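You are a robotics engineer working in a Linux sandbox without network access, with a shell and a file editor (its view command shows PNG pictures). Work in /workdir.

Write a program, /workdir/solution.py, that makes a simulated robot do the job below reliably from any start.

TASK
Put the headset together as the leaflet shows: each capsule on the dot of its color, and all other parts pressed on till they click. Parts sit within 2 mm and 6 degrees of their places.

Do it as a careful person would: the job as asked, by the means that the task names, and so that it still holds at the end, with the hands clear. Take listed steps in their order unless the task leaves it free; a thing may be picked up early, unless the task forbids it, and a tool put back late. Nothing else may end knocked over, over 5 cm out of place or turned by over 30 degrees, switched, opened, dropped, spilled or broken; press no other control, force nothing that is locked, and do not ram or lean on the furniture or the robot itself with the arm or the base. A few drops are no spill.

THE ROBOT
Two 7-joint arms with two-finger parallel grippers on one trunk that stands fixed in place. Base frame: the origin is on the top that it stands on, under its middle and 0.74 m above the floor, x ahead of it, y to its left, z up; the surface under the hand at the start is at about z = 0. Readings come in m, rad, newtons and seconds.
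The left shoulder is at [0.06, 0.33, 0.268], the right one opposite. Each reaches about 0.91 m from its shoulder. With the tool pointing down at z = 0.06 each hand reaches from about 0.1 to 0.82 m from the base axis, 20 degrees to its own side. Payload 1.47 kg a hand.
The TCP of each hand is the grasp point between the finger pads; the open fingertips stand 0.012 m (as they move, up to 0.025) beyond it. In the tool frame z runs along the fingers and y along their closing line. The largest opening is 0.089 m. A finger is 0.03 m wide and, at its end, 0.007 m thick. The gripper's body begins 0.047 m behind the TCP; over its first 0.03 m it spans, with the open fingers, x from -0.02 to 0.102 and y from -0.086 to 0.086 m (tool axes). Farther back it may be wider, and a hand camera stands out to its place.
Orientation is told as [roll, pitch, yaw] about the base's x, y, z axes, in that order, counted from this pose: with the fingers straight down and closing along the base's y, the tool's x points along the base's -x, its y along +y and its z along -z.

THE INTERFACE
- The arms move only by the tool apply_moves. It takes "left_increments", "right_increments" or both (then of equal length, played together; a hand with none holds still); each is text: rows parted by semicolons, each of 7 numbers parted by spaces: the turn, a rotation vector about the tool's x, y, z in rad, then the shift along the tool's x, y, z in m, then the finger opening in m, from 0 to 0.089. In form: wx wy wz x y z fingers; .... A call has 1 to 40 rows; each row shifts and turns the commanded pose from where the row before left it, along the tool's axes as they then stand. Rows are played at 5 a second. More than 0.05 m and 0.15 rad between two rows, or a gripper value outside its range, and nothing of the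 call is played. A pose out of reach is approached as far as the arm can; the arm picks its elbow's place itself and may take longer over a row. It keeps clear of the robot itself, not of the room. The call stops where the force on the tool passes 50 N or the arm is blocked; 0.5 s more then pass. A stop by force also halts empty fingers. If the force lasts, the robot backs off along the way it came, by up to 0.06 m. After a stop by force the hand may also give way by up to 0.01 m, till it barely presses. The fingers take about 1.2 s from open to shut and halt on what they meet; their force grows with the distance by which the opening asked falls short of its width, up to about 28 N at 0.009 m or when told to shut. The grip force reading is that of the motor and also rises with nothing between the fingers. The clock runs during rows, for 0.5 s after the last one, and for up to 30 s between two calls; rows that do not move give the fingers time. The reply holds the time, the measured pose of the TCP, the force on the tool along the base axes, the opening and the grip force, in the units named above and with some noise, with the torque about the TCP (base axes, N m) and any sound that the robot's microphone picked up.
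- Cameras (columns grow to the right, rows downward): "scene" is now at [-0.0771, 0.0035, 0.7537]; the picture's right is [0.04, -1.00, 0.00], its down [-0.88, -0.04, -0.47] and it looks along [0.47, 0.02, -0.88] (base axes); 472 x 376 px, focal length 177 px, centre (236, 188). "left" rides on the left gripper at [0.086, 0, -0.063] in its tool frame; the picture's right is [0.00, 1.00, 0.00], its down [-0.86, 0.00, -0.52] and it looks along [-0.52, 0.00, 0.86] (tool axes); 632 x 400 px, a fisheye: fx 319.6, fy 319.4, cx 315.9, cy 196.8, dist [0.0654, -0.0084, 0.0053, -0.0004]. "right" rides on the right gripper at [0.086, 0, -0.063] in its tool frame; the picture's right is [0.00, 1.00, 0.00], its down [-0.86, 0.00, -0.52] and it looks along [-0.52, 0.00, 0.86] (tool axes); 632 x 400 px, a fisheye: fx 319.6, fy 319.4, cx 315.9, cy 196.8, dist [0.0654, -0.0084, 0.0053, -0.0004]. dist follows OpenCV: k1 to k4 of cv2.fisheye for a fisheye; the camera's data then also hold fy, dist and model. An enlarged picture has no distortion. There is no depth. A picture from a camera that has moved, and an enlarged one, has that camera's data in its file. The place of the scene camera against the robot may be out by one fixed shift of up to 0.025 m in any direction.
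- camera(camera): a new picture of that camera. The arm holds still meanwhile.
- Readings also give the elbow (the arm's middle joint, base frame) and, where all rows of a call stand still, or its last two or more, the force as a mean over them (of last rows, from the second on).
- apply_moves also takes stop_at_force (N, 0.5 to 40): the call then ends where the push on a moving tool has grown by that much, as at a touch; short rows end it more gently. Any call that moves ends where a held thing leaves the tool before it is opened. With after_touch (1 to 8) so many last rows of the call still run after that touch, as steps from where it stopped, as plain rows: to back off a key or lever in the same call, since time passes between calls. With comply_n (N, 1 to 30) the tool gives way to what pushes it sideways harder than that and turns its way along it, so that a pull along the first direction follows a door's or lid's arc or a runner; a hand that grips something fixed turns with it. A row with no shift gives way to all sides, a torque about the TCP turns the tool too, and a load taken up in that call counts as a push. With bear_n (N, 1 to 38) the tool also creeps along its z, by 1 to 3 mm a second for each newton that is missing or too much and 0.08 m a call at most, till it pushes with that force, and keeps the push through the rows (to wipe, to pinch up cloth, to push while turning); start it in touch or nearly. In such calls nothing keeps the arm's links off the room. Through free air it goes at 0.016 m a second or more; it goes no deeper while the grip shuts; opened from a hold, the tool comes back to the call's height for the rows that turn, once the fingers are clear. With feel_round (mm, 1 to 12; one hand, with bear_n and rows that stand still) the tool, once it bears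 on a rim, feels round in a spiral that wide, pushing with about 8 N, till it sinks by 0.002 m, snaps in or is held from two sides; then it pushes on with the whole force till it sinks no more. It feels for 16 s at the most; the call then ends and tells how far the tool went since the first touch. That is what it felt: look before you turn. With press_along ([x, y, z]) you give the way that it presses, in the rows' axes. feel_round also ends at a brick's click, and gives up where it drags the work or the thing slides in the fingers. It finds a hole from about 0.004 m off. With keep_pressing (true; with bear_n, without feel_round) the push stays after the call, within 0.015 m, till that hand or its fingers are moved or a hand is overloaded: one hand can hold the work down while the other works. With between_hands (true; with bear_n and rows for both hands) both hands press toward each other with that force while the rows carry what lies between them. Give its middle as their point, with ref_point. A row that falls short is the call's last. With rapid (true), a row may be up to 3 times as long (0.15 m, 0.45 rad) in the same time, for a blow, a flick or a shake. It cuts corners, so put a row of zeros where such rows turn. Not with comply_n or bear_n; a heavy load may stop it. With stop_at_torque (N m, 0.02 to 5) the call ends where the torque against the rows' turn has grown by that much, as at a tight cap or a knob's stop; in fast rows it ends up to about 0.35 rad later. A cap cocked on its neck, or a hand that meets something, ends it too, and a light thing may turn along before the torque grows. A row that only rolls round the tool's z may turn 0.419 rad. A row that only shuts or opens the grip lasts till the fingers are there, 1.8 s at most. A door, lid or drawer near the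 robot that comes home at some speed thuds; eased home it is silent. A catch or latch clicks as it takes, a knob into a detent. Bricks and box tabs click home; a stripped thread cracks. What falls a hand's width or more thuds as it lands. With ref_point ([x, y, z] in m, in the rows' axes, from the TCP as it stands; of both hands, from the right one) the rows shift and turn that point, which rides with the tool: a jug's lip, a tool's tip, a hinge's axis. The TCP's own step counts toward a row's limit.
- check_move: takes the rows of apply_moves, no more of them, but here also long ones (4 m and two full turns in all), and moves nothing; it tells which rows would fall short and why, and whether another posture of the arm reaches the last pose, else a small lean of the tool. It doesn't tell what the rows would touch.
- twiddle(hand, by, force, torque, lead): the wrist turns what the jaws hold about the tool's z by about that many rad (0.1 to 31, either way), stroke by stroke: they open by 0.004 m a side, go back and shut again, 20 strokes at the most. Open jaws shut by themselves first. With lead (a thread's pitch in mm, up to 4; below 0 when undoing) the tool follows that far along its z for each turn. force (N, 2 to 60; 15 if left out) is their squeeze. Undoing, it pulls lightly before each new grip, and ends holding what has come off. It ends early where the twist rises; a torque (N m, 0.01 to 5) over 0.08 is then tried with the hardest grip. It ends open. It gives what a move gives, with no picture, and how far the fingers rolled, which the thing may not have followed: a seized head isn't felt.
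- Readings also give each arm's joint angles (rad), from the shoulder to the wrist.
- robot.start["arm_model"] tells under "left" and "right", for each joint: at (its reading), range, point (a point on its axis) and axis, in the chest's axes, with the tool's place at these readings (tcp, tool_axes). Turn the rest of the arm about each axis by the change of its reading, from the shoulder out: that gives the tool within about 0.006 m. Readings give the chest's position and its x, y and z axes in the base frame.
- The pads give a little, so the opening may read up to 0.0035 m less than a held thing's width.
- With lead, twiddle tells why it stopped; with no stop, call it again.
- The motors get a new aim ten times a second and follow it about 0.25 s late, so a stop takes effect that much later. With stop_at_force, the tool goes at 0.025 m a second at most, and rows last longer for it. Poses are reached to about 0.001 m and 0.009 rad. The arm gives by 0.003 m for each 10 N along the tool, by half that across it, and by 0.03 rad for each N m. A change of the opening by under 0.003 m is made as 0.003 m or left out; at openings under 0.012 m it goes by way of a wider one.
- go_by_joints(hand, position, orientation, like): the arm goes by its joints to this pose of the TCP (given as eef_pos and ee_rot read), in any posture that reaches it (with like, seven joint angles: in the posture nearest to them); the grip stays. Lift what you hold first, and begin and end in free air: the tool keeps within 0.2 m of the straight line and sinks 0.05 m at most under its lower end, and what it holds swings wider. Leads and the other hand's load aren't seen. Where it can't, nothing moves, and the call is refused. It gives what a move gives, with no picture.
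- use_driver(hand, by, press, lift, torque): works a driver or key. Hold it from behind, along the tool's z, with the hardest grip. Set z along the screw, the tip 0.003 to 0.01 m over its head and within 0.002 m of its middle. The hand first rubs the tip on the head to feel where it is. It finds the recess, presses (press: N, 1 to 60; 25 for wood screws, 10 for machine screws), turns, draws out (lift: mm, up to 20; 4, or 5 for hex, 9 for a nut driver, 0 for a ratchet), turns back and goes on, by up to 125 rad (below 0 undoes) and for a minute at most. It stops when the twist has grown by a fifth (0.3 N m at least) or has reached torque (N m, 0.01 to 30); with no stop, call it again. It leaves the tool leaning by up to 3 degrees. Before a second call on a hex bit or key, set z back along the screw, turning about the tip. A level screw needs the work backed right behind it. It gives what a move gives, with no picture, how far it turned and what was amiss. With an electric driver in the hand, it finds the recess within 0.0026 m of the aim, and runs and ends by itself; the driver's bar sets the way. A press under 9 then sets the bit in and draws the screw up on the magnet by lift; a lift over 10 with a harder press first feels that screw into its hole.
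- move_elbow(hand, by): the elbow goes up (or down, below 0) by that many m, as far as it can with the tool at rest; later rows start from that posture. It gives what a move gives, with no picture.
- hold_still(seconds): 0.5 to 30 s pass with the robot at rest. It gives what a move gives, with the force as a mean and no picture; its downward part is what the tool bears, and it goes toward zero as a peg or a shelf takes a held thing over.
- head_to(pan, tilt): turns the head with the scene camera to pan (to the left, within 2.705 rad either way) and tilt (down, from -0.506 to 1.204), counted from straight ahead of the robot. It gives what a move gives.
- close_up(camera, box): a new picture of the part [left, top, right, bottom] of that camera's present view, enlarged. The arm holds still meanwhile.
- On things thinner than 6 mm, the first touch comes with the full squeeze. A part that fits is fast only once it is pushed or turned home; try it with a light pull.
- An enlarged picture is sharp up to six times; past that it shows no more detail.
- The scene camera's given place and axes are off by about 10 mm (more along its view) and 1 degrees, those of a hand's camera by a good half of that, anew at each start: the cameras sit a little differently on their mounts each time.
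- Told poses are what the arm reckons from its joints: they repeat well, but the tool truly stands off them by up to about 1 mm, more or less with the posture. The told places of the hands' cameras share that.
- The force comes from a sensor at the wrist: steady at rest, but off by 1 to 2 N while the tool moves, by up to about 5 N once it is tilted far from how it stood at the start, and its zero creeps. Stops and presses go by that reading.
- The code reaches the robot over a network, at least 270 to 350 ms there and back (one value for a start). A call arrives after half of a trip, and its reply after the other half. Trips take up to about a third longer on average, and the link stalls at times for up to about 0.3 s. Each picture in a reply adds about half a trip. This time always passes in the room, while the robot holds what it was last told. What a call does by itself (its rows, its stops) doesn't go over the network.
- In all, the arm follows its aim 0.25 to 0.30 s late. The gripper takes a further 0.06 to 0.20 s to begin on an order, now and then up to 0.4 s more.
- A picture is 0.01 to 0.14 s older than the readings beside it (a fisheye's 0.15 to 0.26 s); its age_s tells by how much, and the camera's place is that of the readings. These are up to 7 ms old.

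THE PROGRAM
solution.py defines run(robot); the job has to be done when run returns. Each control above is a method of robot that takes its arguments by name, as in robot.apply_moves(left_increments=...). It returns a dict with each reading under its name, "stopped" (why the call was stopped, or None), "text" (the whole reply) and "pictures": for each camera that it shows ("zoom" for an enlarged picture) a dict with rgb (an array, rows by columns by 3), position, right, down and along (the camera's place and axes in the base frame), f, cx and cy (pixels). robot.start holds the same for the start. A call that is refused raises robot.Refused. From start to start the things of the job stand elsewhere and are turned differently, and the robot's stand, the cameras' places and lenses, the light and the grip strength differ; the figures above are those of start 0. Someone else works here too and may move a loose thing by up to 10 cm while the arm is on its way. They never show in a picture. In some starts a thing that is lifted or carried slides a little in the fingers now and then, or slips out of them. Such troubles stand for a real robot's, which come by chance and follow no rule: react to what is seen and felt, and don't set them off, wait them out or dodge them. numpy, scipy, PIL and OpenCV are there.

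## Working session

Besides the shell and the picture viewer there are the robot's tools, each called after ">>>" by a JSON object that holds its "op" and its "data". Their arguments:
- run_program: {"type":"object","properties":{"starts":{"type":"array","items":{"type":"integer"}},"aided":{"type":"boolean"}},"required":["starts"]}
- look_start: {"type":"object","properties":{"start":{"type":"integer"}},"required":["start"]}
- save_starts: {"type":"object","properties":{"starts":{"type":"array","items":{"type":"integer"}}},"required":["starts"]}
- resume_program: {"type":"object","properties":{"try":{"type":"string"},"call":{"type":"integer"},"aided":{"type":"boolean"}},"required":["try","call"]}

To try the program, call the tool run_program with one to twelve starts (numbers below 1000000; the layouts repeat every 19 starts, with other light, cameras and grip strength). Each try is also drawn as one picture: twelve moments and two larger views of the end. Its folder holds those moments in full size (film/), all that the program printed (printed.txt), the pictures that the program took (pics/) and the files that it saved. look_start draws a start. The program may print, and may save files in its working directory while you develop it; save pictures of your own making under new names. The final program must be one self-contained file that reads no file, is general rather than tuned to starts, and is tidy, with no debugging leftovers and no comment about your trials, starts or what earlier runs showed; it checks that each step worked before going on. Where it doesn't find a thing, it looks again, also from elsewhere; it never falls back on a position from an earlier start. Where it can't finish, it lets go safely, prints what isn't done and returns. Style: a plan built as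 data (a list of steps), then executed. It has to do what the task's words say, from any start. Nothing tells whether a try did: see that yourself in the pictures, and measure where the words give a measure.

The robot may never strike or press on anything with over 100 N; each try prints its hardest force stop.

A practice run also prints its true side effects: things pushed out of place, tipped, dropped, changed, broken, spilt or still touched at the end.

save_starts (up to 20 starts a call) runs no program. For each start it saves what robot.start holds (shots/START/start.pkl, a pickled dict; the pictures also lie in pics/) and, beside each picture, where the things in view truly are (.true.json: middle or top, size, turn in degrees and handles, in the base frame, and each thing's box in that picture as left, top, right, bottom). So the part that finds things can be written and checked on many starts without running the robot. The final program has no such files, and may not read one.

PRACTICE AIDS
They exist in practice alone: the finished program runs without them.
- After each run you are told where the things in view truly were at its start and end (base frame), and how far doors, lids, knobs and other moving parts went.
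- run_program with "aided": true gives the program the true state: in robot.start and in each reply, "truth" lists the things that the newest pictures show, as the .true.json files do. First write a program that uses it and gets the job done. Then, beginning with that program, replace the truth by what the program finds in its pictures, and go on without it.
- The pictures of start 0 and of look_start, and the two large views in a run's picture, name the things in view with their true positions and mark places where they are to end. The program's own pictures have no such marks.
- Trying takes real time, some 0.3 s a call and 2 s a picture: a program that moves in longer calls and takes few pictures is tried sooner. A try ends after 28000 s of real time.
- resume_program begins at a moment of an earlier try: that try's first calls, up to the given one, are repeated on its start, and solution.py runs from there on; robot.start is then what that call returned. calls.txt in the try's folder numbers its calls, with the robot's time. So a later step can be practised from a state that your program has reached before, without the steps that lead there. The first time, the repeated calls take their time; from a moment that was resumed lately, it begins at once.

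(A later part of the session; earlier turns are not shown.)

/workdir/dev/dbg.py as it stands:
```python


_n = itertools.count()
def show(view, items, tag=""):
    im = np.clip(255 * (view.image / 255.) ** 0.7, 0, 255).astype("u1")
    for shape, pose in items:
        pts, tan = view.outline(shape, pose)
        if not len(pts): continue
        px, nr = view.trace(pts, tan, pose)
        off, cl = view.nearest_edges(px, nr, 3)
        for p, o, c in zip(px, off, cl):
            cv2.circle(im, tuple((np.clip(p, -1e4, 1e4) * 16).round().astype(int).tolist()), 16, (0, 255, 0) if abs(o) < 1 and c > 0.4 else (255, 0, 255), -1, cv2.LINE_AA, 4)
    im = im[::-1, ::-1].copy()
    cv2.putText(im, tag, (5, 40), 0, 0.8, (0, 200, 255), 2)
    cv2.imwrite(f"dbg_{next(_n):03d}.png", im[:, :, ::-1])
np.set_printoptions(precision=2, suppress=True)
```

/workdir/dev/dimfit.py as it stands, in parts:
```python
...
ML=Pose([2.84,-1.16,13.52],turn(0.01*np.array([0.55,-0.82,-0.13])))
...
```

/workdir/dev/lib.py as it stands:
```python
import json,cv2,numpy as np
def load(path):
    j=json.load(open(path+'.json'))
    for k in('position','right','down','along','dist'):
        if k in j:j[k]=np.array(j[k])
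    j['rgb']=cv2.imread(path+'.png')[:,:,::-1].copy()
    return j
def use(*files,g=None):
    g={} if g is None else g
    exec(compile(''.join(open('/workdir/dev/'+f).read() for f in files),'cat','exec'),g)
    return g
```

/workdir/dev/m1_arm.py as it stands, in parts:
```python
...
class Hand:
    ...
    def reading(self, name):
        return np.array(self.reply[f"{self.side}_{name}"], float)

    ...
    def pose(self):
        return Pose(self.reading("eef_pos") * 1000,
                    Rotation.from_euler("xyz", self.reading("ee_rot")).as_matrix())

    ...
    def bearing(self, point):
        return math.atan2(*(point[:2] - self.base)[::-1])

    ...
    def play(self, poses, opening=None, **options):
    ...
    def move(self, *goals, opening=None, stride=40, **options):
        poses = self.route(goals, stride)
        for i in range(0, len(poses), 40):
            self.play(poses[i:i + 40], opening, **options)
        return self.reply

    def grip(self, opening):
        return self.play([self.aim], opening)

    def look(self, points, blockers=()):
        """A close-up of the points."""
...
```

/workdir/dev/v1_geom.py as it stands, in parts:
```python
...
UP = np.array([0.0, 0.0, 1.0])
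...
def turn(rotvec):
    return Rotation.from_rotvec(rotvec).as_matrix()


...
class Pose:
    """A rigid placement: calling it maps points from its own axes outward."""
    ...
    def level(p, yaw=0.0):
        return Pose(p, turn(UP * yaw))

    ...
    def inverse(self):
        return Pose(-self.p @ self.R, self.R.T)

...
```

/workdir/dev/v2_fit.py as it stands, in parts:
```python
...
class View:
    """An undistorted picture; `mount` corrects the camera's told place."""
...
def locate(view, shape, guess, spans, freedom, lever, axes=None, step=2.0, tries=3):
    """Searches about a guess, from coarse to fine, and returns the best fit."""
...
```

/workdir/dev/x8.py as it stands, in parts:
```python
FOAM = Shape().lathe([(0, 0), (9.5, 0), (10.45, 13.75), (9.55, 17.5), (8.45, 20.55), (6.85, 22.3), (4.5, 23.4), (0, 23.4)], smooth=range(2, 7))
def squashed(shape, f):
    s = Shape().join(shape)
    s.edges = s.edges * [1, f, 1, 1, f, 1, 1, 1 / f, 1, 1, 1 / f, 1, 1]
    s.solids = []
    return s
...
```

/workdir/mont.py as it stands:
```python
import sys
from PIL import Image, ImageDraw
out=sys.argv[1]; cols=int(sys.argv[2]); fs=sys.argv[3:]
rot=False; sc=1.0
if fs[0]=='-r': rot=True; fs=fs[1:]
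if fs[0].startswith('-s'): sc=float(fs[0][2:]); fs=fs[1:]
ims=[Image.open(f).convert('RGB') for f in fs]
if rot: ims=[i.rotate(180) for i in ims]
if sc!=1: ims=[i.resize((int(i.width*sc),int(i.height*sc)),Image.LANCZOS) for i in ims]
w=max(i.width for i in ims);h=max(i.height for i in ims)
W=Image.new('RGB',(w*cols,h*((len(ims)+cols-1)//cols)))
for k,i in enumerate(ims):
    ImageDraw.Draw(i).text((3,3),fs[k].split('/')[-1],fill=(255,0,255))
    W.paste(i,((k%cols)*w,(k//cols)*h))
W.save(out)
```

```bash
cd /workdir; sed 's/tilt[0-9.]* //; s/ T\[[^]]*\]//' runs/019_start0/printed.txt | cut -c1-130 | head -48; python3 mont.py /tmp/m.png 4 -r -s0.5 $(ls runs/019_start0/pics/*zoom.png | tail -n 7)
```

```text
  382.9 left p[ 372.6 -192.9   59.4] err[-0.4  0.1 -0.6] F[ 0.  -0.4  0. ] w35.9 g0.1 
foam [ 374.01 -193.13   -0.02] 0.7447896361651071
  385.1 left p[ 373.1 -193.    29.1] err[-0.9  0.1 -0.3] F[ 0.1 -0.1  0.6] w35.9 g0.1 
  386.6 left p[ 373.3 -192.8   29.6] err[-0.7  0.3  0.2] F[-0.4 -0.1  1.1] w19.5 g0.9 
  387.9 left p[ 373.4 -192.7   29.6] err[-0.6  0.4  0.2] F[-0.2 -0.4  1.2] w19.5 g0.5 
held 0.9400000000000001 19.5 [  0.69  -0.4  -29.62] -> [  0.58  -0.22 -29.64] [ 0.   -0.18  0.12] 0.6244736864349436 82
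  391.8 left p[240.1  29.5  87.6] err[-0.6  0.5 -0.2] F[ 0.1 -0.2  0.2] w19.5 g0.7 
boom [299.98  86.85   2.84] -1.492266529583056 0.7697036727776554
held 0.9800000000000001 19.5 [  0.58  -0.22 -29.64] -> [  2.01  -0.73 -29.63] [ 0.   -0.17  0.12] 0.8026943119476985 77
  396.3 left p[229.3  30.1  58.9] err[0.7 0.2 0.4] F[ 0.  -0.2  0.7] w19.5 g0.5 
  398.6 left p[228.   30.2  58.6] err[0.1 0.6 0.1] F[ 0.  -0.2  0.4] w19.5 g1.0 
  401.0 left p[228.5  29.5  58.8] err[0.  0.2 0.3] F[0.1 0.  0.2] w19.5 g0.7 
  403.3 left p[228.3  30.2  58.9] err[-0.3  0.6  0.4] F[ 0.  -0.1  0.4] w19.5 g0.4 
  404.6 left p[228.5  29.8  57.8] err[-0.1  0.2  0.8] F[0.1 0.  0.4] w19.5 g1.4 
  foam [-0.15 -0.   15.32]
  405.9 left p[228.6  29.3  55.9] err[ 0.  -0.3  0.4] F[ 0.2 -0.3  0.7] w19.5 g1.3 
  foam [ 0.01 -0.5  13.43]
  407.3 left p[228.6  29.2  55. ] err[ 0.  -0.4  1. ] F[ 0.1 -0.4  0.7] w19.5 g0.3 
  foam [ 0.01 -0.6  12.53]
  408.6 left p[228.3  29.6  52.7] err[-0.3 -0.   0.2] F[-0.1 -0.5  0.3] w19.5 g0.6 
  foam [-0.35 -0.2  10.22]
  409.9 left p[228.6  29.6  51.6] err[ 0.  -0.   0.6] F[ 0.1 -0.3  0.4] w19.5 g1.5 
  foam [ 0.01 -0.2   9.13]
  411.1 left p[228.7  29.5  49.7] err[ 0.1 -0.1  0.2] F[ 0.  -0.3  0.5] w19.5 g0.6 
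  foam [ 0.05 -0.3   7.22]
  412.6 left p[228.6  29.7  48.6] err[0.  0.1 0.6] F[ 0.  -0.1  0.2] w19.5 g1.0 
  foam [ 0.01 -0.1   6.13]
  413.9 left p[228.5  29.4  46.7] err[-0.1 -0.2  0.2] F[-0.2 -0.3  0.6] w19.5 g0.7 
  foam [-0.15 -0.4   4.22]
  415.3 left p[228.8  29.4  45.8] err[ 0.2 -0.2  0.8] F[ 0.  -0.6  0.6] w19.5 g1.3 
  foam [ 0.15 -0.4   3.32]
  416.6 left p[228.6  29.3  43.8] err[ 0.  -0.3  0.3] F[-0.1 -0.5  0.8] w19.5 g0.9 
  foam [-0.05 -0.5   1.32]
  417.9 left p[228.6  29.2  42.8] err[ 0.  -0.4  0.8] F[ 0.1 -0.3  0.7] w19.5 g0.4 
  foam [ 0.01 -0.6   0.33]
  419.2 left p[228.7  29.5  40.9] err[ 0.1 -0.1  0.4] F[-0.4  0.   1.2] w19.5 g1.2 
  foam [ 0.05 -0.3  -1.58]
  421.5 left p[228.9  29.6  40.7] err[ 0.3 -0.   0.2] F[-0.1 -0.3  0.3] w22.2 g0.0 
  422.8 left p[228.9  29.6  40.7] err[ 0.3 -0.   0.2] F[-0.1 -0.2  0.3] w22.2 g0.1 
  424.8 left p[228.9  29.6  40.7] err[ 0.3 -0.   0.2] F[-0.1 -0.3  0.3] w28.5 g0.0 
  426.1 left p[228.5  30.4  88. ] err[-0.1  0.5  0.5] F[ 0.1 -0.6  0.3] w28.5 g0.0 
  428.5 left p[228.4  29.8  87.9] err[-0.2 -0.1  0.4] F[ 0.1 -0.3  0.2] w0.0 g22.6 
  430.0 left p[231.1  29.5  74.9] err[0.5 0.4 0.3] F[-0.1 -0.2  0.3] w0.0 g22.7 
  431.3 left p[231.   29.5  74. ] err[0.4 0.4 0.9] F[-0.2 -0.3  0.4] w0.0 g22.6 
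  top [ 0.4   0.37 36.76]
  432.7 left p[230.2  29.   71.9] err[-0.4 -0.1  0.3] F[ 0.  -0.1  0.5] w0.0 g22.6 
  top [-0.4  -0.13 34.66]
  434.0 left p[230.1  29.2  70.8] err[-0.5  0.1  0.7] F[ 0.  -0.1  0.2] w0.0 g22.5 
```

View /tmp/m.png

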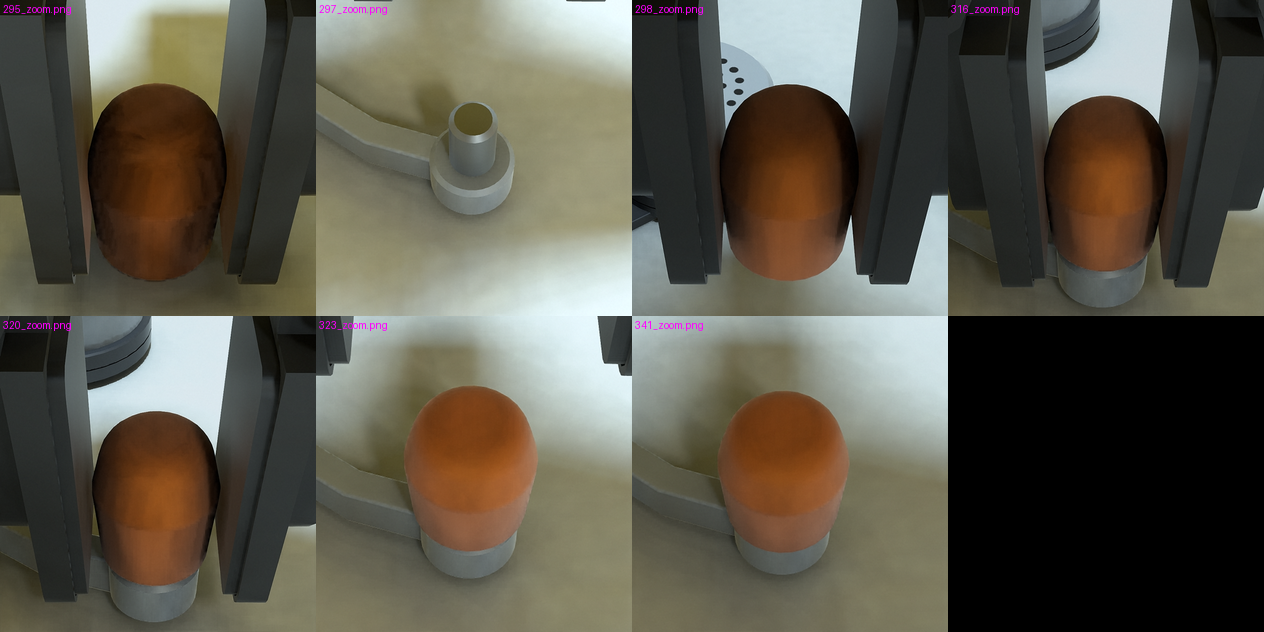

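```bash
cd /workdir/dev
python3 - <<'E'
from dimfit import *
src=open('x8.py').read(); exec(src[:src.index('def run')])
CAM=Pose([-86,0,63],Rotation.from_euler('zyx',[-90,31.15,180],degrees=True).as_matrix())
for n,tcp in ((295,[373.4,-192.7,29.6]),(298,[240.1,29.5,87.6])):
    pic=load(f'../runs/019_start0/pics/{n}_zoom'); v=View(pic,ML)
    H=v.told*CAM.inverse(); print(H.p-tcp,Rotation.from_matrix(H.R).as_rotvec()*1000)
    for k in (0.94,0.98):
      for x0 in (-1,1):
        S=squashed(FOAM,k)
        f=locate(v,S,H*Pose([x0,0.4,-29.65]),[2,0,0,0,0,0],[5,1,0.1,0.003,0.003,0],10,H.R,step=1,tries=1)
        print(n,k,(H.inverse()*f.pose).p,f.quality,f.pose.p)
E
cd ..; python3 mont.py /tmp/m.png 2 runs/019_start0/dbg_00[13].png
```

```text
[ 0.45 -0.27 -0.24] [-1.68  3.92  1.59]
295 0.94 [  0.44   0.19 -29.65] 0.5431450200062382 [ 374.18 -192.83   -0.28]
295 0.94 [  0.44   0.19 -29.65] 0.5431450200035595 [ 374.18 -192.83   -0.28]
295 0.98 [  0.5    0.34 -29.66] 0.37939505818978075 [ 374.24 -192.68   -0.3 ]
295 0.98 [  0.5    0.34 -29.66] 0.3793950581892226 [ 374.24 -192.68   -0.3 ]
[ 0.88 -0.8   0.63] [2.07 1.95 0.84]
298 0.94 [  0.16   0.37 -29.66] 0.4243943895977673 [241.07  29.14  58.58]
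298 0.94 [  0.16   0.37 -29.66] 0.4243943895948832 [241.07  29.14  58.58]
298 0.98 [  0.64   0.01 -29.67] 0.5670119934405451 [241.56  28.78  58.57]
298 0.98 [  0.64   0.01 -29.67] 0.5670119934405722 [241.56  28.78  58.57]
```

View /tmp/m.png

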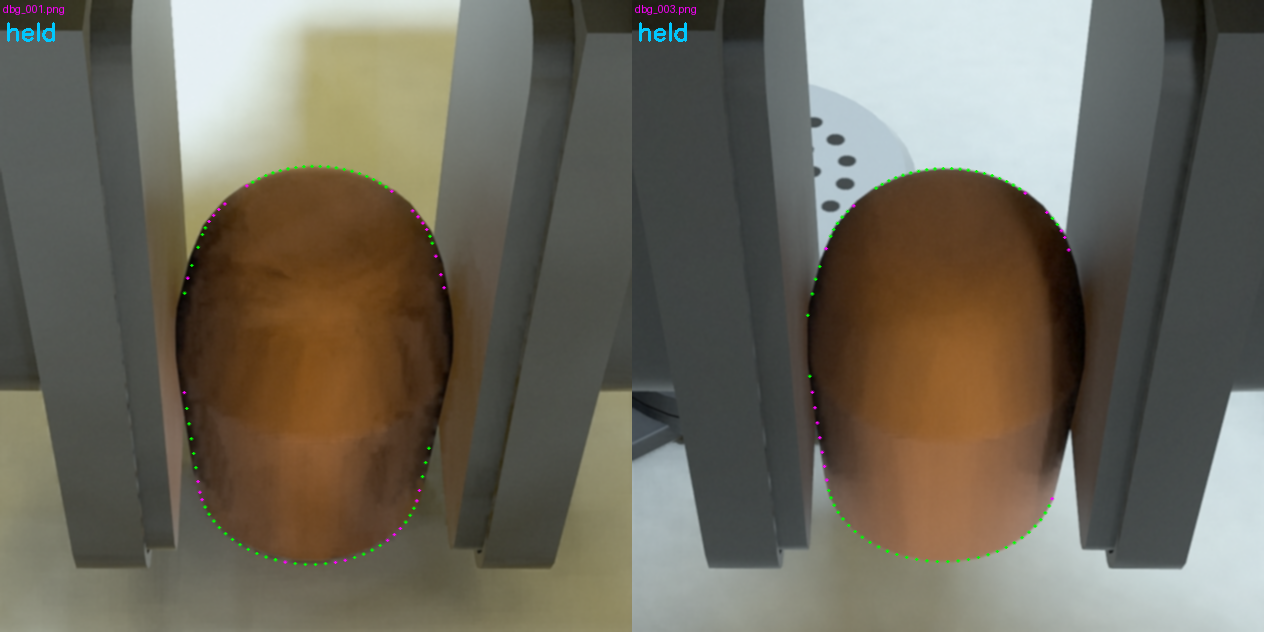

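```bash
cd /workdir/dev
cat > x11.py <<'E'


def ball(p, r): return np.array(p) + r * np.vstack([np.eye(3), -np.eye(3)])
def leaning(p, yaw, lean): return Pose(p, turn(UP * yaw) @ turn([0, lean, 0]))
def run(robot):
    import json
    L, R = Hand(robot, "left"), Hand(robot, "right")
    t = [t for t in robot.start["truth"] if "frame" in t["name"]][0]
    yaw = np.radians(t["yaw"])
    F = Pose.level(np.r_[np.array(t["centre"][:2]) * 1000, 0], yaw) * Pose([8.7, -63.8, 0])
    log = []
    def shot(h, tag, pts):
        h.play([h.aim] * 2)
        v = h.look(pts)
        log.append((tag, h.side, h.opening, h.pose.p.tolist(), h.reading("ee_rot").tolist(), v.told.p.tolist()))
    def park(h): 
        s = 1 if h.side == "left" else -1
        p = np.array([430, s * 600, 330.])
        h.move(Pose.level([*h.aim.p[:2], 330], h.aim.yaw), Pose.level(p, h.bearing(p) + np.pi))
    for h in (L, R): h.move(Pose.level([*h.aim.p[:2], 330], h.aim.yaw))
    for h in sorted((L, R), key=lambda h: -abs(h.aim.p[1])): park(h)
    robot.head_to(pan=0, tilt=1.0)
    robot.close_up(camera="scene", box=[118, 70, 354, 258])
    for h, ys in ((R, (-420, -110)), (L, (510, 200))):
        for w in (20, 55, 89):
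            h.grip(w)
            shot(h, "finger", h.pose([[x, y * (w / 2 + 18), z] for x in (-16, 16) for y in (-1, 1) for z in (-27, 15)]))
        for y in ys:
            tile = lambda x: [[x + a * 200, y + b * 185, 0] for a in (-1, 0, 1) for b in (-1, 0, 1)]
            h.move(leaning([400, y, 330], np.pi, 0.54)); shot(h, "far", tile(470))
            h.move(leaning([330, y, 330], np.pi, 0.0)); shot(h, "near", tile(120))
        cups = [F([x, 0, 0]) for x in (-50, 50)]
        cup = max(cups, key=lambda c: min(np.linalg.norm(c[:2] - k.base) for k in (L, R)))
        if 230 < np.linalg.norm(cup[:2] - h.base) < 620:
            b = h.bearing(cup) + np.pi
            h.move(Pose.level([*cup[:2], 330], b))
            for tw, z, dx in ((0, 130, 0), (0, 55, 0), (1.6, 55, 0), (1.6, 75, 30), (-1.6, 55, 0), (-1.6, 90, -15)):
                if tw == -1.6 and z == 55: h.move(Pose.level([*cup[:2], 70], b))
                h.move(Pose.level([*cup[:2], z], b + tw) * Pose([dx, 0, 0])); shot(h, "cal", ball(cup + UP * 8, 45))
        park(h)
    json.dump(log, open("log.json", "w"))
E
cat v1_geom.py v2_fit.py shapes0.py m1_arm.py dbg.py x11.py > ../solution.py
```

```text
(no output)
```

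>>> {"op": "run_program", "data": {"starts": [0,115,116,117], "aided": true}}

```text
start 0: the program ran to its end; ended at 144 s after 92 calls; force stops 0; side effects: none; picture: runs/020_start0/film.png
truly, at the start (base frame, m): headset frame middle [0.395, 0.019, 0.009], turned -89.0 degrees; blue speaker capsule middle [0.187, -0.134, 0.009], turned 113.0 degrees; red speaker capsule middle [0.255, 0.237, 0.009], turned 66.0 degrees; speaker grille middle [0.327, -0.118, 0.008], turned 78.0 degrees; ear cushion middle [0.335, 0.202, 0.008], turned -130.0 degrees; speaker grille middle [0.48, -0.251, 0.008], turned -62.0 degrees; ear cushion middle [0.16, -0.242, 0.008], turned -151.0 degrees; microphone boom middle [0.5, 0.349, 0.012], turned -83.0 degrees; foam windscreen middle [0.373, -0.193, 0.012], turned 4.0 degrees; headset leaflet middle [0.622, 0.022, 0.133], turned -90.0 degrees
truly, at the end (base frame, m): headset frame middle [0.395, 0.019, 0.009], turned -89.0 degrees; blue speaker capsule middle [0.187, -0.134, 0.009], turned 113.0 degrees; red speaker capsule middle [0.255, 0.237, 0.009], turned 66.0 degrees; speaker grille middle [0.327, -0.118, 0.008], turned 78.0 degrees; ear cushion middle [0.335, 0.202, 0.008], turned -130.0 degrees; speaker grille middle [0.48, -0.251, 0.008], turned -62.0 degrees; ear cushion middle [0.16, -0.242, 0.008], turned -151.0 degrees; microphone boom middle [0.5, 0.349, 0.012], turned -83.0 degrees; foam windscreen middle [0.373, -0.193, 0.012], turned 4.0 degrees
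.2 0.  0.1] T[-0.01  0.04  0.  ] w88.9 g0.1 
  94.6 left p[399.9 509.6 329.5] err[-0.1 -0.4 -0.5] tilt0.541 F[0.3 0.  0.1] T[0.01 0.05 0.  ] w88.9 g0.0 
  97.0 left p[329.7 509.7 330. ] err[-0.3 -0.3  0. ] tilt0.004 F[ 0.4 -0.1 -0.3] T[0.   0.06 0.01] w88.9 g0.0 
  98.3 left p[329.8 509.8 330.4] err[-0.2 -0.2  0.4] tilt0.004 F[0.3 0.1 0.2] T[-0.01  0.05  0.  ] w88.9 g0.1 
  101.7 left p[398.6 199.5 329.8] err[-1.4 -0.5 -0.2] tilt0.541 F[-0.2  0.7  0.2] T[-0.06  0.   -0.03] w88.9 g0.1 
  103.0 left p[398.8 199.4 330.3] err[-1.2 -0.6  0.3] tilt0.541 F[0.3 0.  0.1] T[0.   0.05 0.  ] w88.9 g0.1 
  105.3 left p[329.1 199.9 330.6] err[-0.9 -0.1  0.6] tilt0.007 F[0.1 0.  0.3] T[-0.01  0.01  0.  ] w88.9 g0.0 
  106.6 left p[329.1 199.9 330.3] err[-0.9 -0.1  0.3] tilt0.004 F[0.3 0.1 0.2] T[-0.02  0.05  0.  ] w88.9 g0.1 
  109.6 left p[331.3 -41.5 329.7] err[-0.9 -0.7 -0.3] tilt0.004 F[0.2 0.2 0.4] T[-0.04  0.03  0.01] w88.9 g0.1 
  111.5 left p[330.9 -41.  130. ] err[-1.3 -0.2  0. ] tilt0.002 F[0.1 0.  0.4] T[-0.02  0.02  0.  ] w88.9 g0.0 
  112.8 left p[330.8 -41.  130.1] err[-1.4 -0.2  0.1] tilt0.001 F[0.1 0.  0.1] T[0.   0.01 0.  ] w88.9 g0.1 
  114.8 left p[331.  -40.8  54.5] err[-1.2  0.  -0.5] tilt0.002 F[ 0.4 -0.1  0.2] T[0.02 0.05 0.01] w88.9 g0.2 
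  116.2 left p[331.2 -40.4  54.6] err[-1.   0.4 -0.4] tilt0.001 F[0.1 0.  0.2] T[0.   0.02 0.  ] w88.9 g0.0 
  120.1 left p[331.6 -40.5  54.6] err[-0.6  0.3 -0.4] tilt0.002 F[0.2 0.2 0.2] T[-0.03  0.04  0.  ] w88.9 g0.1 
  121.4 left p[331.4 -40.6  54.5] err[-0.8  0.2 -0.5] tilt0.002 F[0.2 0.3 0.2] T[-0.04  0.03  0.  ] w88.9 g0.1 
  123.1 left p[307.3 -58.9  74.9] err[-1.3  0.4 -0.1] tilt0.002 F[ 0.2  0.2 -0.1] T[-0.03  0.02  0.  ] w88.9 g0.0 
  124.4 left p[307.3 -58.9  74.7] err[-1.3  0.4 -0.3] tilt0.002 F[0.1 0.1 0.1] T[-0.02  0.02  0.  ] w88.9 g0.0 
  128.4 left p[330.8 -40.8  70. ] err[-1.4  0.   0. ] tilt0.003 F[0.2 0.1 0.1] T[-0.02  0.02  0.  ] w88.9 g0.0 
  131.6 left p[331.  -40.9  55.5] err[-1.2 -0.1  0.5] tilt0.004 F[0.2 0.3 0.2] T[-0.04  0.03  0.  ] w88.9 g0.1 
  132.9 left p[331.  -40.8  55.5] err[-1.2  0.   0.5] tilt0.004 F[0.1 0.2 0.1] T[-0.04  0.02  0.  ] w88.9 g0.0 
  134.7 left p[318.7 -49.   90.7] err[-1.2  0.3  0.7] tilt0.003 F[0.3 0.2 0.3] T[-0.03  0.03  0.  ] w88.9 g0.1 
  136.0 left p[318.6 -49.5  90.2] err[-1.3 -0.2  0.2] tilt0.001 F[0.3 0.2 0.1] T[-0.04  0.04  0.  ] w88.9 g0.0 
  143.4 left p[430.7 599.7 331. ] err[ 0.7 -0.3  1. ] tilt0.002 F[ 0.2 -0.1  0.1] T[0.01 0.04 0.01] w88.9 g0.1

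start 115: the program ran to its end; ended at 138 s after 92 calls; force stops 4, the hardest at 79 N; side effects: none; picture: runs/020_start115/film.png
truly, at the start (base frame, m): headset frame middle [0.277, 0.321, 0.009], turned -36.0 degrees; blue speaker capsule middle [0.139, 0.021, 0.009], turned -130.0 degrees; red speaker capsule middle [0.542, 0.321, 0.009], turned 3.0 degrees; speaker grille middle [0.486, 0.367, 0.008], turned 60.0 degrees; ear cushion middle [0.345, 0.619, 0.008], turned 86.0 degrees; speaker grille middle [0.403, 0.089, 0.008], turned 59.0 degrees; ear cushion middle [0.267, -0.056, 0.008], turned -79.0 degrees; microphone boom middle [0.584, 0.413, 0.012], turned -40.0 degrees; foam windscreen middle [0.038, 0.229, 0.012], turned -171.0 degrees; headset leaflet middle [0.513, -0.059, 0.133], turned -138.0 degrees
truly, at the end (base frame, m): headset frame middle [0.277, 0.321, 0.009], turned -36.0 degrees; blue speaker capsule middle [0.139, 0.021, 0.009], turned -130.0 degrees; red speaker capsule middle [0.542, 0.321, 0.009], turned 3.0 degrees; speaker grille middle [0.486, 0.367, 0.008], turned 60.0 degrees; ear cushion middle [0.345, 0.619, 0.008], turned 86.0 degrees; speaker grille middle [0.403, 0.089, 0.008], turned 59.0 degrees; ear cushion middle [0.267, -0.056, 0.008], turned -79.0 degrees; microphone boom middle [0.584, 0.413, 0.012], turned -40.0 degrees; foam windscreen middle [0.038, 0.229, 0.012], turned -171.0 degrees; headset leaflet middle [0.513, -0.059, 0.133], turned -138.0 degrees
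9.4 329.6] err[ 0.  -0.6 -0.4] tilt0.539 F[ 0.5 -1.8 -1. ] T[ 0.23 -0.03  0.16] w88.8 g0.0 
  92.4 left p[329.9 508.7 329.4] err[-0.1 -1.3 -0.6] tilt0.003 F[-0.7 -0.8  0.2] T[ 0.12 -0.1   0.02] w88.8 g0.0 
  93.8 left p[330.1 508.7 329.3] err[ 0.1 -1.3 -0.7] tilt0.000 F[-0.3 -0.6  0.2] T[ 0.1  -0.05  0.02] w88.8 g0.1 
  96.8 left p[399.9 198.3 330. ] err[-0.1 -1.7  0. ] tilt0.541 F[ 0.7 -1.5 -0.9] T[0.19 0.02 0.13] w88.8 g0.1 
  98.1 left p[400.1 198.9 330. ] err[ 0.1 -1.1  0. ] tilt0.541 F[ 0.4 -1.4 -0.9] T[ 0.18 -0.03  0.12] w88.8 g0.0 
  100.4 left p[330.2 198.9 330.8] err[ 0.2 -1.1  0.8] tilt0.007 F[-0.3 -0.4  0.8] T[ 0.07 -0.05  0.02] w88.8 g0.0 
  101.7 left p[330.1 198.7 330.8] err[ 0.1 -1.3  0.8] tilt0.006 F[-0.4 -0.3  0.5] T[ 0.05 -0.07  0.02] w88.8 g0.1 
  103.8 left p[286.6 233.3 329.4] err[-0.4 -1.6 -0.6] tilt0.009 F[-0.7 -0.4  0.1] T[ 0.06 -0.1   0.01] w88.8 g0.0 
  106.5 left p[288.4 233.8 130. ] err[ 1.4 -1.1  0. ] tilt0.004 F[-0.2  0.1  0.7] T[-0.02 -0.03  0.01] w88.8 g0.0 
  108.5 left p[287.6 233.4 130.2] err[ 0.6 -1.5  0.2] tilt0.004 F[-0.2 -0.2  0.9] T[ 0.02 -0.04  0.02] w88.8 g0.1 
  110.4 left p[287.9 232.7  55.3] err[ 0.9 -2.2  0.3] tilt0.002 F[-0.4 -1.   0.7] T[ 0.15 -0.1   0.02] w88.8 g0.0 
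  111.7 left p[287.7 233.   55.1] err[ 0.7 -1.9  0.1] tilt0.004 F[-0.3 -0.5  0.5] T[ 0.07 -0.06  0.02] w88.8 g0.1 
  115.7 left p[288.1 233.   55.1] err[ 1.1 -1.9  0.1] tilt0.004 F[-0.8  0.   0.2] T[ 0.01 -0.14  0.02] w88.8 g0.0 
  117.0 left p[288.  232.9  55.1] err[ 1.  -2.   0.1] tilt0.004 F[-0.9 -0.2  0.2] T[ 0.03 -0.14  0.02] w88.8 g0.1 
  118.8 left p[276.7 204.9  75.3] err[ 0.5 -2.   0.3] tilt0.007 F[ 0.  -0.4  0.3] T[ 0.06 -0.02  0.02] w88.8 g0.0 
  120.0 left p[276.9 205.1  75.1] err[ 0.7 -1.8  0.1] tilt0.004 F[-0.4 -0.5  0.2] T[ 0.08 -0.06  0.02] w88.8 g0.1 
  124.0 left p[287.4 233.4  70. ] err[ 0.4 -1.5  0. ] tilt0.002 F[-0.5 -0.4  0.6] T[ 0.06 -0.08  0.02] w88.8 g0.1 
  127.2 left p[288.1 233.1  55.9] err[ 1.1 -1.8  0.9] tilt0.002 F[-0.2 -0.4  0.8] T[ 0.07 -0.04  0.02] w88.8 g0.1 
  128.5 left p[288.  233.1  55.9] err[ 1.  -1.8  0.9] tilt0.002 F[-0.4 -0.4  0.8] T[ 0.05 -0.07  0.01] w88.8 g0.0 
  130.2 left p[281.4 219.6  90.6] err[ 0.6 -1.6  0.6] tilt0.005 F[-0.5 -0.4  0.6] T[ 0.07 -0.08  0.02] w88.8 g0.0 
  131.5 left p[281.6 219.6  90.6] err[ 0.8 -1.6  0.6] tilt0.002 F[-0.4 -0.8  0.6] T[ 0.12 -0.07  0.02] w88.8 g0.2 
  138.0 left p[430.7 599.2 330.6] err[ 0.7 -0.8  0.6] tilt0.004 F[-0.3  0.1  0.9] T[ 0.01 -0.07  0.02] w88.8 g0.1

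start 116: the program ran to its end; ended at 146 s after 92 calls; force stops 0; side effects: none; picture: runs/020_start116/film.png
truly, at the start (base frame, m): headset frame middle [0.343, 0.134, 0.009], turned -94.0 degrees; blue speaker capsule middle [0.227, 0.261, 0.009], turned -129.0 degrees; red speaker capsule middle [0.391, 0.369, 0.009], turned 60.0 degrees; speaker grille middle [0.364, 0.273, 0.008], turned -49.0 degrees; ear cushion middle [0.107, 0.09, 0.008], turned 147.0 degrees; speaker grille middle [0.377, -0.107, 0.008], turned 132.0 degrees; ear cushion middle [0.298, -0.294, 0.008], turned 145.0 degrees; microphone boom middle [0.24, 0.339, 0.012], turned -96.0 degrees; foam windscreen middle [0.159, 0.002, 0.012], turned -153.0 degrees; headset leaflet middle [0.59, 0.072, 0.133], turned -86.0 degrees
truly, at the end (base frame, m): headset frame middle [0.268, 0.132, 0.009], turned -95.0 degrees; blue speaker capsule middle [0.227, 0.261, 0.009], turned -129.0 degrees; red speaker capsule middle [0.391, 0.369, 0.009], turned 60.0 degrees; speaker grille middle [0.364, 0.273, 0.008], turned -49.0 degrees; ear cushion middle [0.107, 0.09, 0.008], turned 147.0 degrees; speaker grille middle [0.377, -0.107, 0.008], turned 132.0 degrees; ear cushion middle [0.298, -0.294, 0.008], turned 145.0 degrees; microphone boom middle [0.24, 0.339, 0.012], turned -96.0 degrees
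88.9 g0.1 
  96.4 left p[400.  510.  329.9] err[ 0.   0.  -0.1] tilt0.539 F[ 0.2  0.2 -0.5] T[-0.03 -0.01 -0.01] w88.9 g0.0 
  98.8 left p[329.5 510.  331.4] err[-0.5  0.   1.4] tilt0.006 F[ 0.4 -0.2 -0.3] T[0.03 0.06 0.01] w88.9 g0.0 
  100.2 left p[330.1 510.3 330.6] err[0.1 0.3 0.6] tilt0.002 F[ 0.4 -0.5 -0.1] T[0.07 0.05 0.01] w88.9 g0.1 
  103.5 left p[399.6 199.6 329.7] err[-0.4 -0.4 -0.3] tilt0.540 F[ 0.6 -0.1  0.1] T[-0.01  0.06  0.02] w88.9 g0.0 
  104.8 left p[399.6 199.7 329.7] err[-0.4 -0.3 -0.3] tilt0.541 F[0.7 0.  0.1] T[-0.01  0.09  0.  ] w88.9 g0.1 
  107.2 left p[330.  199.7 330.1] err[ 0.  -0.3  0.1] tilt0.006 F[ 0.2  0.  -0.4] T[0.01 0.03 0.  ] w88.9 g0.1 
  108.5 left p[330.  199.7 330. ] err[ 0.  -0.3  0. ] tilt0.005 F[ 0.2  0.  -0.4] T[0.01 0.03 0.  ] w88.9 g0.1 
  111.4 left p[274.7  79.3 330. ] err[-0.6 -0.6  0. ] tilt0.005 F[ 0.1 -0.3 -0.3] T[0.04 0.01 0.  ] w88.9 g0.0 
  113.3 left p[275.   79.9 130.3] err[-0.3  0.   0.3] tilt0.003 F[ 0.3 -0.3 -0.1] T[0.03 0.04 0.  ] w88.9 g0.0 
  114.6 left p[274.9  80.1 130.2] err[-0.4  0.2  0.2] tilt0.004 F[ 0.3  0.  -0.2] T[-0.01  0.05  0.  ] w88.9 g0.1 
  116.7 left p[275.   79.3  54.9] err[-0.3 -0.6 -0.1] tilt0.004 F[-0.2  0.  -0.2] T[ 0.01 -0.04  0.01] w88.9 g0.1 
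  118.0 left p[275.2  79.4  55.1] err[-0.1 -0.5  0.1] tilt0.004 F[-0.1 -0.2 -0.1] T[ 0.03 -0.02  0.01] w88.9 g0.1 
  121.9 left p[275.3  80.2  54.8] err[ 0.   0.3 -0.2] tilt0.004 F[ 0.3 -0.2 -0.1] T[0.03 0.04 0.01] w88.9 g0.1 
  123.2 left p[275.2  80.2  54.7] err[-0.1  0.3 -0.3] tilt0.004 F[ 0.3 -0.2  0. ] T[0.04 0.05 0.  ] w88.9 g0.1 
  125.2 left p[252.2  59.3  75.6] err[-0.9 -0.4  0.6] tilt0.002 F[0.5 0.1 0. ] T[-0.02  0.06  0.  ] w88.9 g0.2 
  126.5 left p[252.5  59.3  75.6] err[-0.6 -0.4  0.6] tilt0.002 F[0.3 0.1 0.1] T[-0.01  0.04  0.  ] w88.9 g0.0 
  130.5 left p[275.6  79.7  70.3] err[ 0.3 -0.2  0.3] tilt0.001 F[ 0.3 -0.2  0.3] T[ 0.02  0.02 -0.01] w88.9 g0.0 
  133.8 left p[275.3  79.4  55.4] err[ 0.  -0.5  0.4] tilt0.000 F[ 0.3 -0.1 -0.1] T[0.01 0.03 0.01] w88.9 g0.0 
  135.1 left p[275.4  79.3  55.8] err[ 0.1 -0.6  0.8] tilt0.002 F[ 0.3  0.  -0.1] T[-0.01  0.03  0.  ] w88.9 g0.1 
  136.8 left p[262.9  70.3  91.2] err[-0.7 -0.1  1.2] tilt0.003 F[-0.2  0.1 -0.3] T[-0.01 -0.03  0.  ] w88.9 g0.2 
  138.1 left p[263.2  70.1  91.1] err[-0.4 -0.3  1.1] tilt0.002 F[ 0.1  0.2 -0.5] T[-0.03  0.02  0.  ] w88.9 g0.1 
  145.5 left p[429.8 599.4 330.8] err[-0.2 -0.6  0.8] tilt0.005 F[ 0.3  0.3 -0.5] T[-0.05  0.03  0.  ] w88.9 g0.1

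start 117: the program ran to its end; ended at 142 s after 92 calls; force stops 0; side effects: none; picture: runs/020_start117/film.png
truly, at the start (base frame, m): headset frame middle [0.394, -0.029, 0.009], turned 177.0 degrees; blue speaker capsule middle [0.243, -0.061, 0.009], turned -1.0 degrees; red speaker capsule middle [0.219, 0.272, 0.009], turned 56.0 degrees; speaker grille middle [0.418, 0.154, 0.008], turned 132.0 degrees; ear cushion middle [0.126, -0.008, 0.008], turned 176.0 degrees; speaker grille middle [0.258, -0.118, 0.008], turned -92.0 degrees; ear cushion middle [0.389, -0.417, 0.008], turned 177.0 degrees; microphone boom middle [0.351, 0.258, 0.012], turned -7.0 degrees; foam windscreen middle [0.306, -0.26, 0.012], turned -50.0 degrees; headset leaflet middle [0.651, 0.045, 0.133], turned -94.0 degrees
truly, at the end (base frame, m): headset frame middle [0.394, -0.029, 0.009], turned 177.0 degrees; blue speaker capsule middle [0.243, -0.061, 0.009], turned -1.0 degrees; red speaker capsule middle [0.219, 0.272, 0.009], turned 56.0 degrees; speaker grille middle [0.418, 0.154, 0.008], turned 132.0 degrees; ear cushion middle [0.126, -0.008, 0.008], turned 176.0 degrees; speaker grille middle [0.258, -0.118, 0.008], turned -92.0 degrees; ear cushion middle [0.389, -0.417, 0.008], turned 177.0 degrees; microphone boom middle [0.351, 0.258, 0.012], turned -7.0 degrees; foam windscreen middle [0.306, -0.26, 0.012], turned -50.0 degrees
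1 
  94.7 left p[400.1 509.5 329.3] err[ 0.1 -0.5 -0.7] tilt0.541 F[ 0.4 -0.1 -0.1] T[0.02 0.04 0.01] w88.7 g0.0 
  97.0 left p[329.8 510.  330.6] err[-0.2  0.   0.6] tilt0.006 F[-0.1 -0.3  0.2] T[ 0.06 -0.01  0.  ] w88.7 g0.1 
  98.2 left p[329.7 509.9 330.2] err[-0.3 -0.1  0.2] tilt0.002 F[ 0.  -0.3  0. ] T[ 0.05  0.   -0.02] w88.7 g0.0 
  101.5 left p[399.5 199.2 329.2] err[-0.5 -0.8 -0.8] tilt0.541 F[ 0.4  0.2 -0.2] T[-0.02  0.03  0.  ] w88.7 g0.1 
  102.7 left p[399.7 199.6 329.5] err[-0.3 -0.4 -0.5] tilt0.543 F[ 0.5  0.2 -0.1] T[-0.02  0.05 -0.01] w88.7 g0.0 
  105.1 left p[329.2 199.9 330.4] err[-0.8 -0.1  0.4] tilt0.004 F[0. 0. 0.] T[0.01 0.   0.  ] w88.7 g0.1 
  106.4 left p[329.3 199.8 330.3] err[-0.7 -0.2  0.3] tilt0.004 F[ 0.3 -0.1 -0.2] T[0.02 0.04 0.  ] w88.7 g0.0 
  108.9 left p[438.   31.7 329.8] err[-0.6 -0.9 -0.2] tilt0.002 F[ 0.1  0.2 -0.6] T[0.   0.04 0.  ] w88.7 g0.0 
  110.8 left p[438.4  31.8 130.2] err[-0.2 -0.8  0.2] tilt0.000 F[ 0.2 -0.2  0. ] T[0.04 0.02 0.  ] w88.7 g0.1 
  112.1 left p[437.9  31.9 129.8] err[-0.7 -0.7 -0.2] tilt0.001 F[ 0.1 -0.2  0. ] T[ 0.05  0.03 -0.01] w88.7 g0.0 
  113.9 left p[438.8  31.4  55.3] err[ 0.2 -1.2  0.3] tilt0.001 F[0.  0.  0.1] T[ 0.01  0.01 -0.01] w88.7 g0.1 
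  115.2 left p[438.   32.1  55.2] err[-0.6 -0.5  0.2] tilt0.001 F[ 0.1 -0.2  0. ] T[0.05 0.   0.  ] w88.7 g0.0 
  119.1 left p[438.5  32.4  55.6] err[-0.1 -0.2  0.6] tilt0.005 F[ 0.1 -0.1  0.1] T[ 0.03  0.01 -0.01] w88.7 g0.0 
  120.3 left p[438.5  32.1  55. ] err[-0.1 -0.5  0. ] tilt0.005 F[-0.1 -0.1  0.1] T[ 0.04 -0.02 -0.01] w88.7 g0.0 
  122.1 left p[420.4   8.2  75. ] err[-0.3 -0.2  0. ] tilt0.005 F[ 0.2 -0.8  0. ] T[ 0.13  0.04 -0.01] w88.7 g0.0 
  123.3 left p[420.1   8.3  75.1] err[-0.6 -0.1  0.1] tilt0.005 F[ 0.1 -0.3  0.1] T[ 0.07  0.01 -0.01] w88.7 g0.1 
  127.3 left p[438.4  32.1  70.4] err[-0.2 -0.5  0.4] tilt0.004 F[-0.1 -0.3  0.1] T[ 0.05 -0.02 -0.01] w88.7 g0.1 
  130.6 left p[438.4  31.6  55.8] err[-0.2 -1.   0.8] tilt0.003 F[-0.2 -0.3 -0.1] T[ 0.05 -0.03  0.  ] w88.7 g0.0 
  131.8 left p[438.4  31.8  55.7] err[-0.2 -0.8  0.7] tilt0.004 F[ 0.  -0.3 -0.1] T[ 0.06 -0.01  0.  ] w88.7 g0.1 
  133.5 left p[428.1  21.4  90.7] err[-0.9  0.4  0.7] tilt0.004 F[ 0.  -0.3  0.2] T[ 0.06 -0.01 -0.01] w88.7 g0.0 
  134.8 left p[428.2  21.   90.5] err[-0.8 -0.   0.5] tilt0.004 F[ 0.1 -0.3  0. ] T[0.06 0.   0.  ] w88.7 g0.0 
  141.7 left p[430.9 599.7 331.4] err[ 0.9 -0.3  1.4] tilt0.004 F[ 0.4 -0.1  0. ] T[ 0.02  0.04 -0.01] w88.7 g0.0
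```

```bash
cd /workdir; ls runs | tail -4; cut -c1-75,110-250 runs/02[0-3]*/printed.txt | awk '/stopped|short|reach/' | head
```

```text
020_start0
020_start115
020_start116
020_start117
  12.1 right p[ 438.8 -240.4  330.5] err[  8.8 359.6   0.5] tilt0.062 F[ 0.w88.8 g0.1  stopped in row 16 (right hand): the force on the tool passed its limit at 50 N (the readings are from after the stop); the comman
  27.3 right p[ 425.7 -245.3  333.4] err[ 25.7 174.7   3.4] tilt0.082 F[ 0..8 g0.0  stopped in row 4 (right hand): the force on the tool passed its limit at 63 N (the readings are from after the stop); the commanded 
  30.7 right p[ 407.1 -258.7  336.5] err[ 77.1 161.3   6.5] tilt0.089 F[-0.w88.8 g0.0  stopped in row 3 (right hand): the force on the tool passed its limit at 50 N (the readings are from after the stop); the command
  75.5 right p[ 370.1 -265.8  326.9] err[-59.9 334.2  -3.1] tilt0.088 F[ 0..8 g0.0  stopped in row 21 (right hand): the force on the tool passed its limit at 79 N (the readings are from after the stop); the commanded
```

View /workdir/runs/020_start115/film.png

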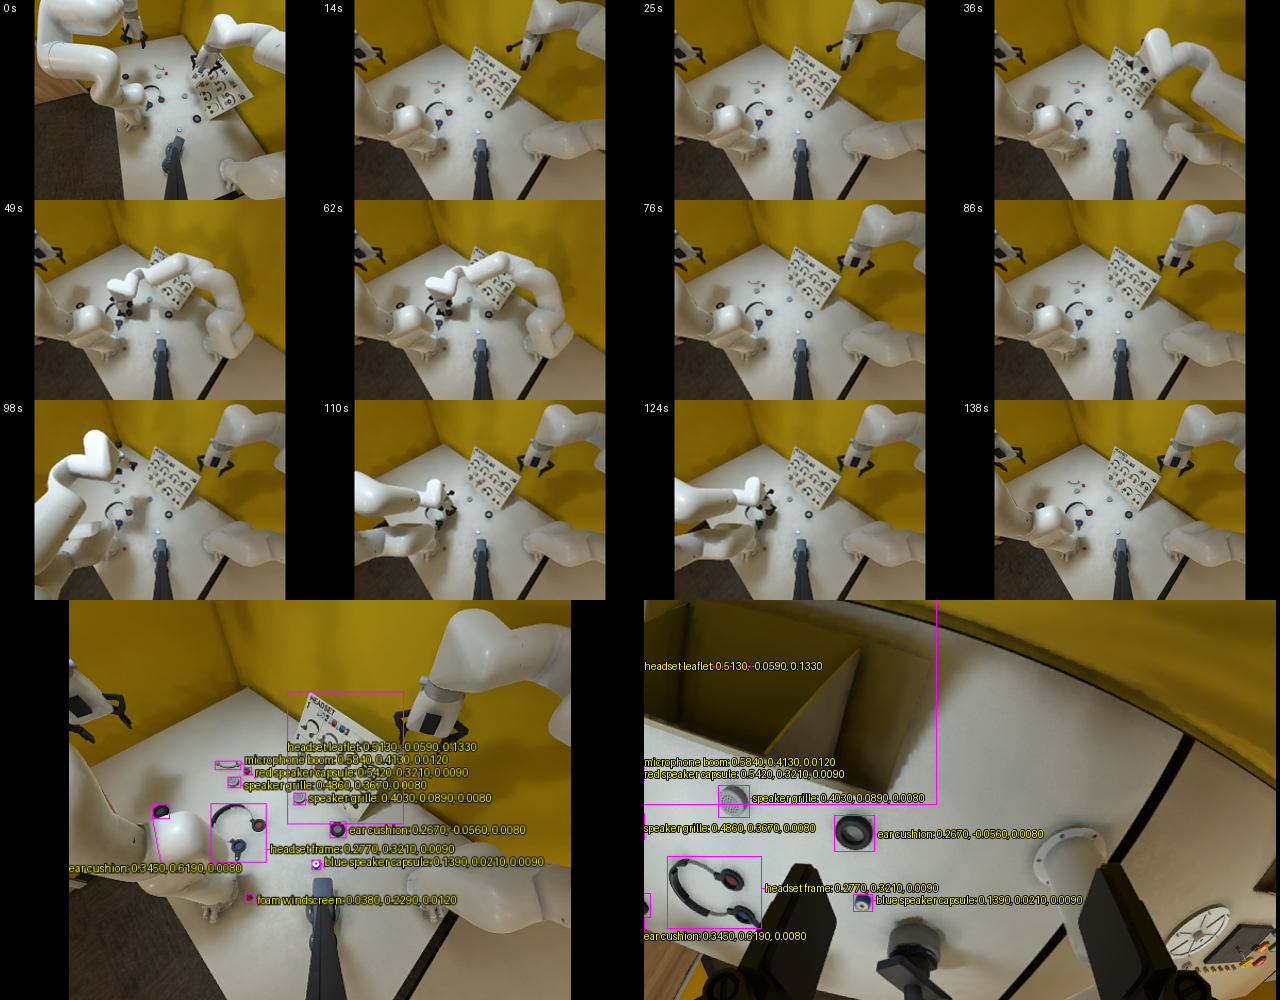

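```bash
cd /workdir; head -8 runs/020_start115/printed.txt | cut -c1-330; ls runs/020_start115/film runs/020_start115/pics | tr '\n' ' '
```

```text
  2.2 left p[405.3 468.  330.1] err[0.2 0.1 0.1] tilt0.000 F[-0.1  0.2  0.1] T[-0.02 -0.02  0.  ] w88.8 g0.1 
  3.4 right p[459.   50.9 329.3] err[-0.2 -0.3 -0.7] tilt0.000 F[ 0.1  0.  -0.5] T[0.   0.   0.01] w88.8 g0.0 
  8.1 left p[429.9 600.  329.9] err[-0.1  0.  -0.1] tilt0.003 F[ 0.  -0.3  0.2] T[0.05 0.   0.01] w88.8 g0.1 
  12.1 right p[ 438.8 -240.4  330.5] err[  8.8 359.6   0.5] tilt0.062 F[ 0.2  0.5 -0.3] T[-0.04  0.03 -0.02] w88.8 g0.1  stopped in row 16 (right hand): the force on the tool passed its limit at 50 N (the readings are from after the stop); the commanded pose is now the measured one
  16.5 right p[ 439.4 -239.3  330.6] err[0.6 1.1 0.1] tilt0.046 F[ 0.  -0.3 -0.3] T[ 0.04 -0.01  0.  ] w19.9 g0.1 
  17.7 right p[ 439.4 -239.3  330.6] err[0.6 1.1 0.1] tilt0.046 F[ 0.3 -0.1 -0.5] T[0.01 0.03 0.  ] w19.9 g0.1 
  20.1 right p[ 439.4 -239.3  330.6] err[0.6 1.1 0.1] tilt0.046 F[ 0.   0.  -0.4] T[-0.01  0.    0.  ] w54.7 g0.0 
  21.4 right p[ 439.4 -239.3  330.6] err[0.6 1.1 0.1] tilt0.046 F[ 0.1 -0.2 -0.4] T[0.01 0.   0.  ] w54.7 g0.1 
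runs/020_start115/film: 00_0s.png 01_14s.png 02_25s.png 03_36s.png 04_49s.png 05_62s.png 06_76s.png 07_86s.png 08_98s.png 09_110s.png 10_124s.png 11_138s.png  runs/020_start115/pics: 000_left.json 000_left.png 000_right.json 000_right.png 000_scene.json 000_scene.png 001_left.json 001_left.png 002_right.json 002_right.png 010_zoom.json 010_zoom.png 013_zoom.json 013_zoom.png 017_zoom.json 017_zoom.png 020_zoom.json 020_zoom.png 024_zoom.json 024_zoom.png 028_zoom.json 028_zoom.png 032_zoom.json 032_zoom.png 035_zoom.json 035_zoom.png 040_zoom.json 040_zoom.png 044_zoom.json 044_zoom.png 048_zoom.json 048_zoom.png 051_zoom.json 051_zoom.png 056_zoom.json 056_zoom.png 060_zoom.json 060_zoom.png 065_zoom.json 065_zoom.png 069_zoom.json 069_zoom.png 072_zoom.json 072_zoom.png 076_zoom.json 076_zoom.png 080_zoom.json 080_zoom.png 084_zoom.json 084_zoom.png 087_zoom.json 087_zoom.png 092_zoom.json 092_zoom.png 096_zoom.json 096_zoom.png 100_zoom.json 100_zoom.png 103_zoom.json 103_zoom.png 108_zoom.json 108_zoom.png 112_zoom.json 112_zoom.png 
```

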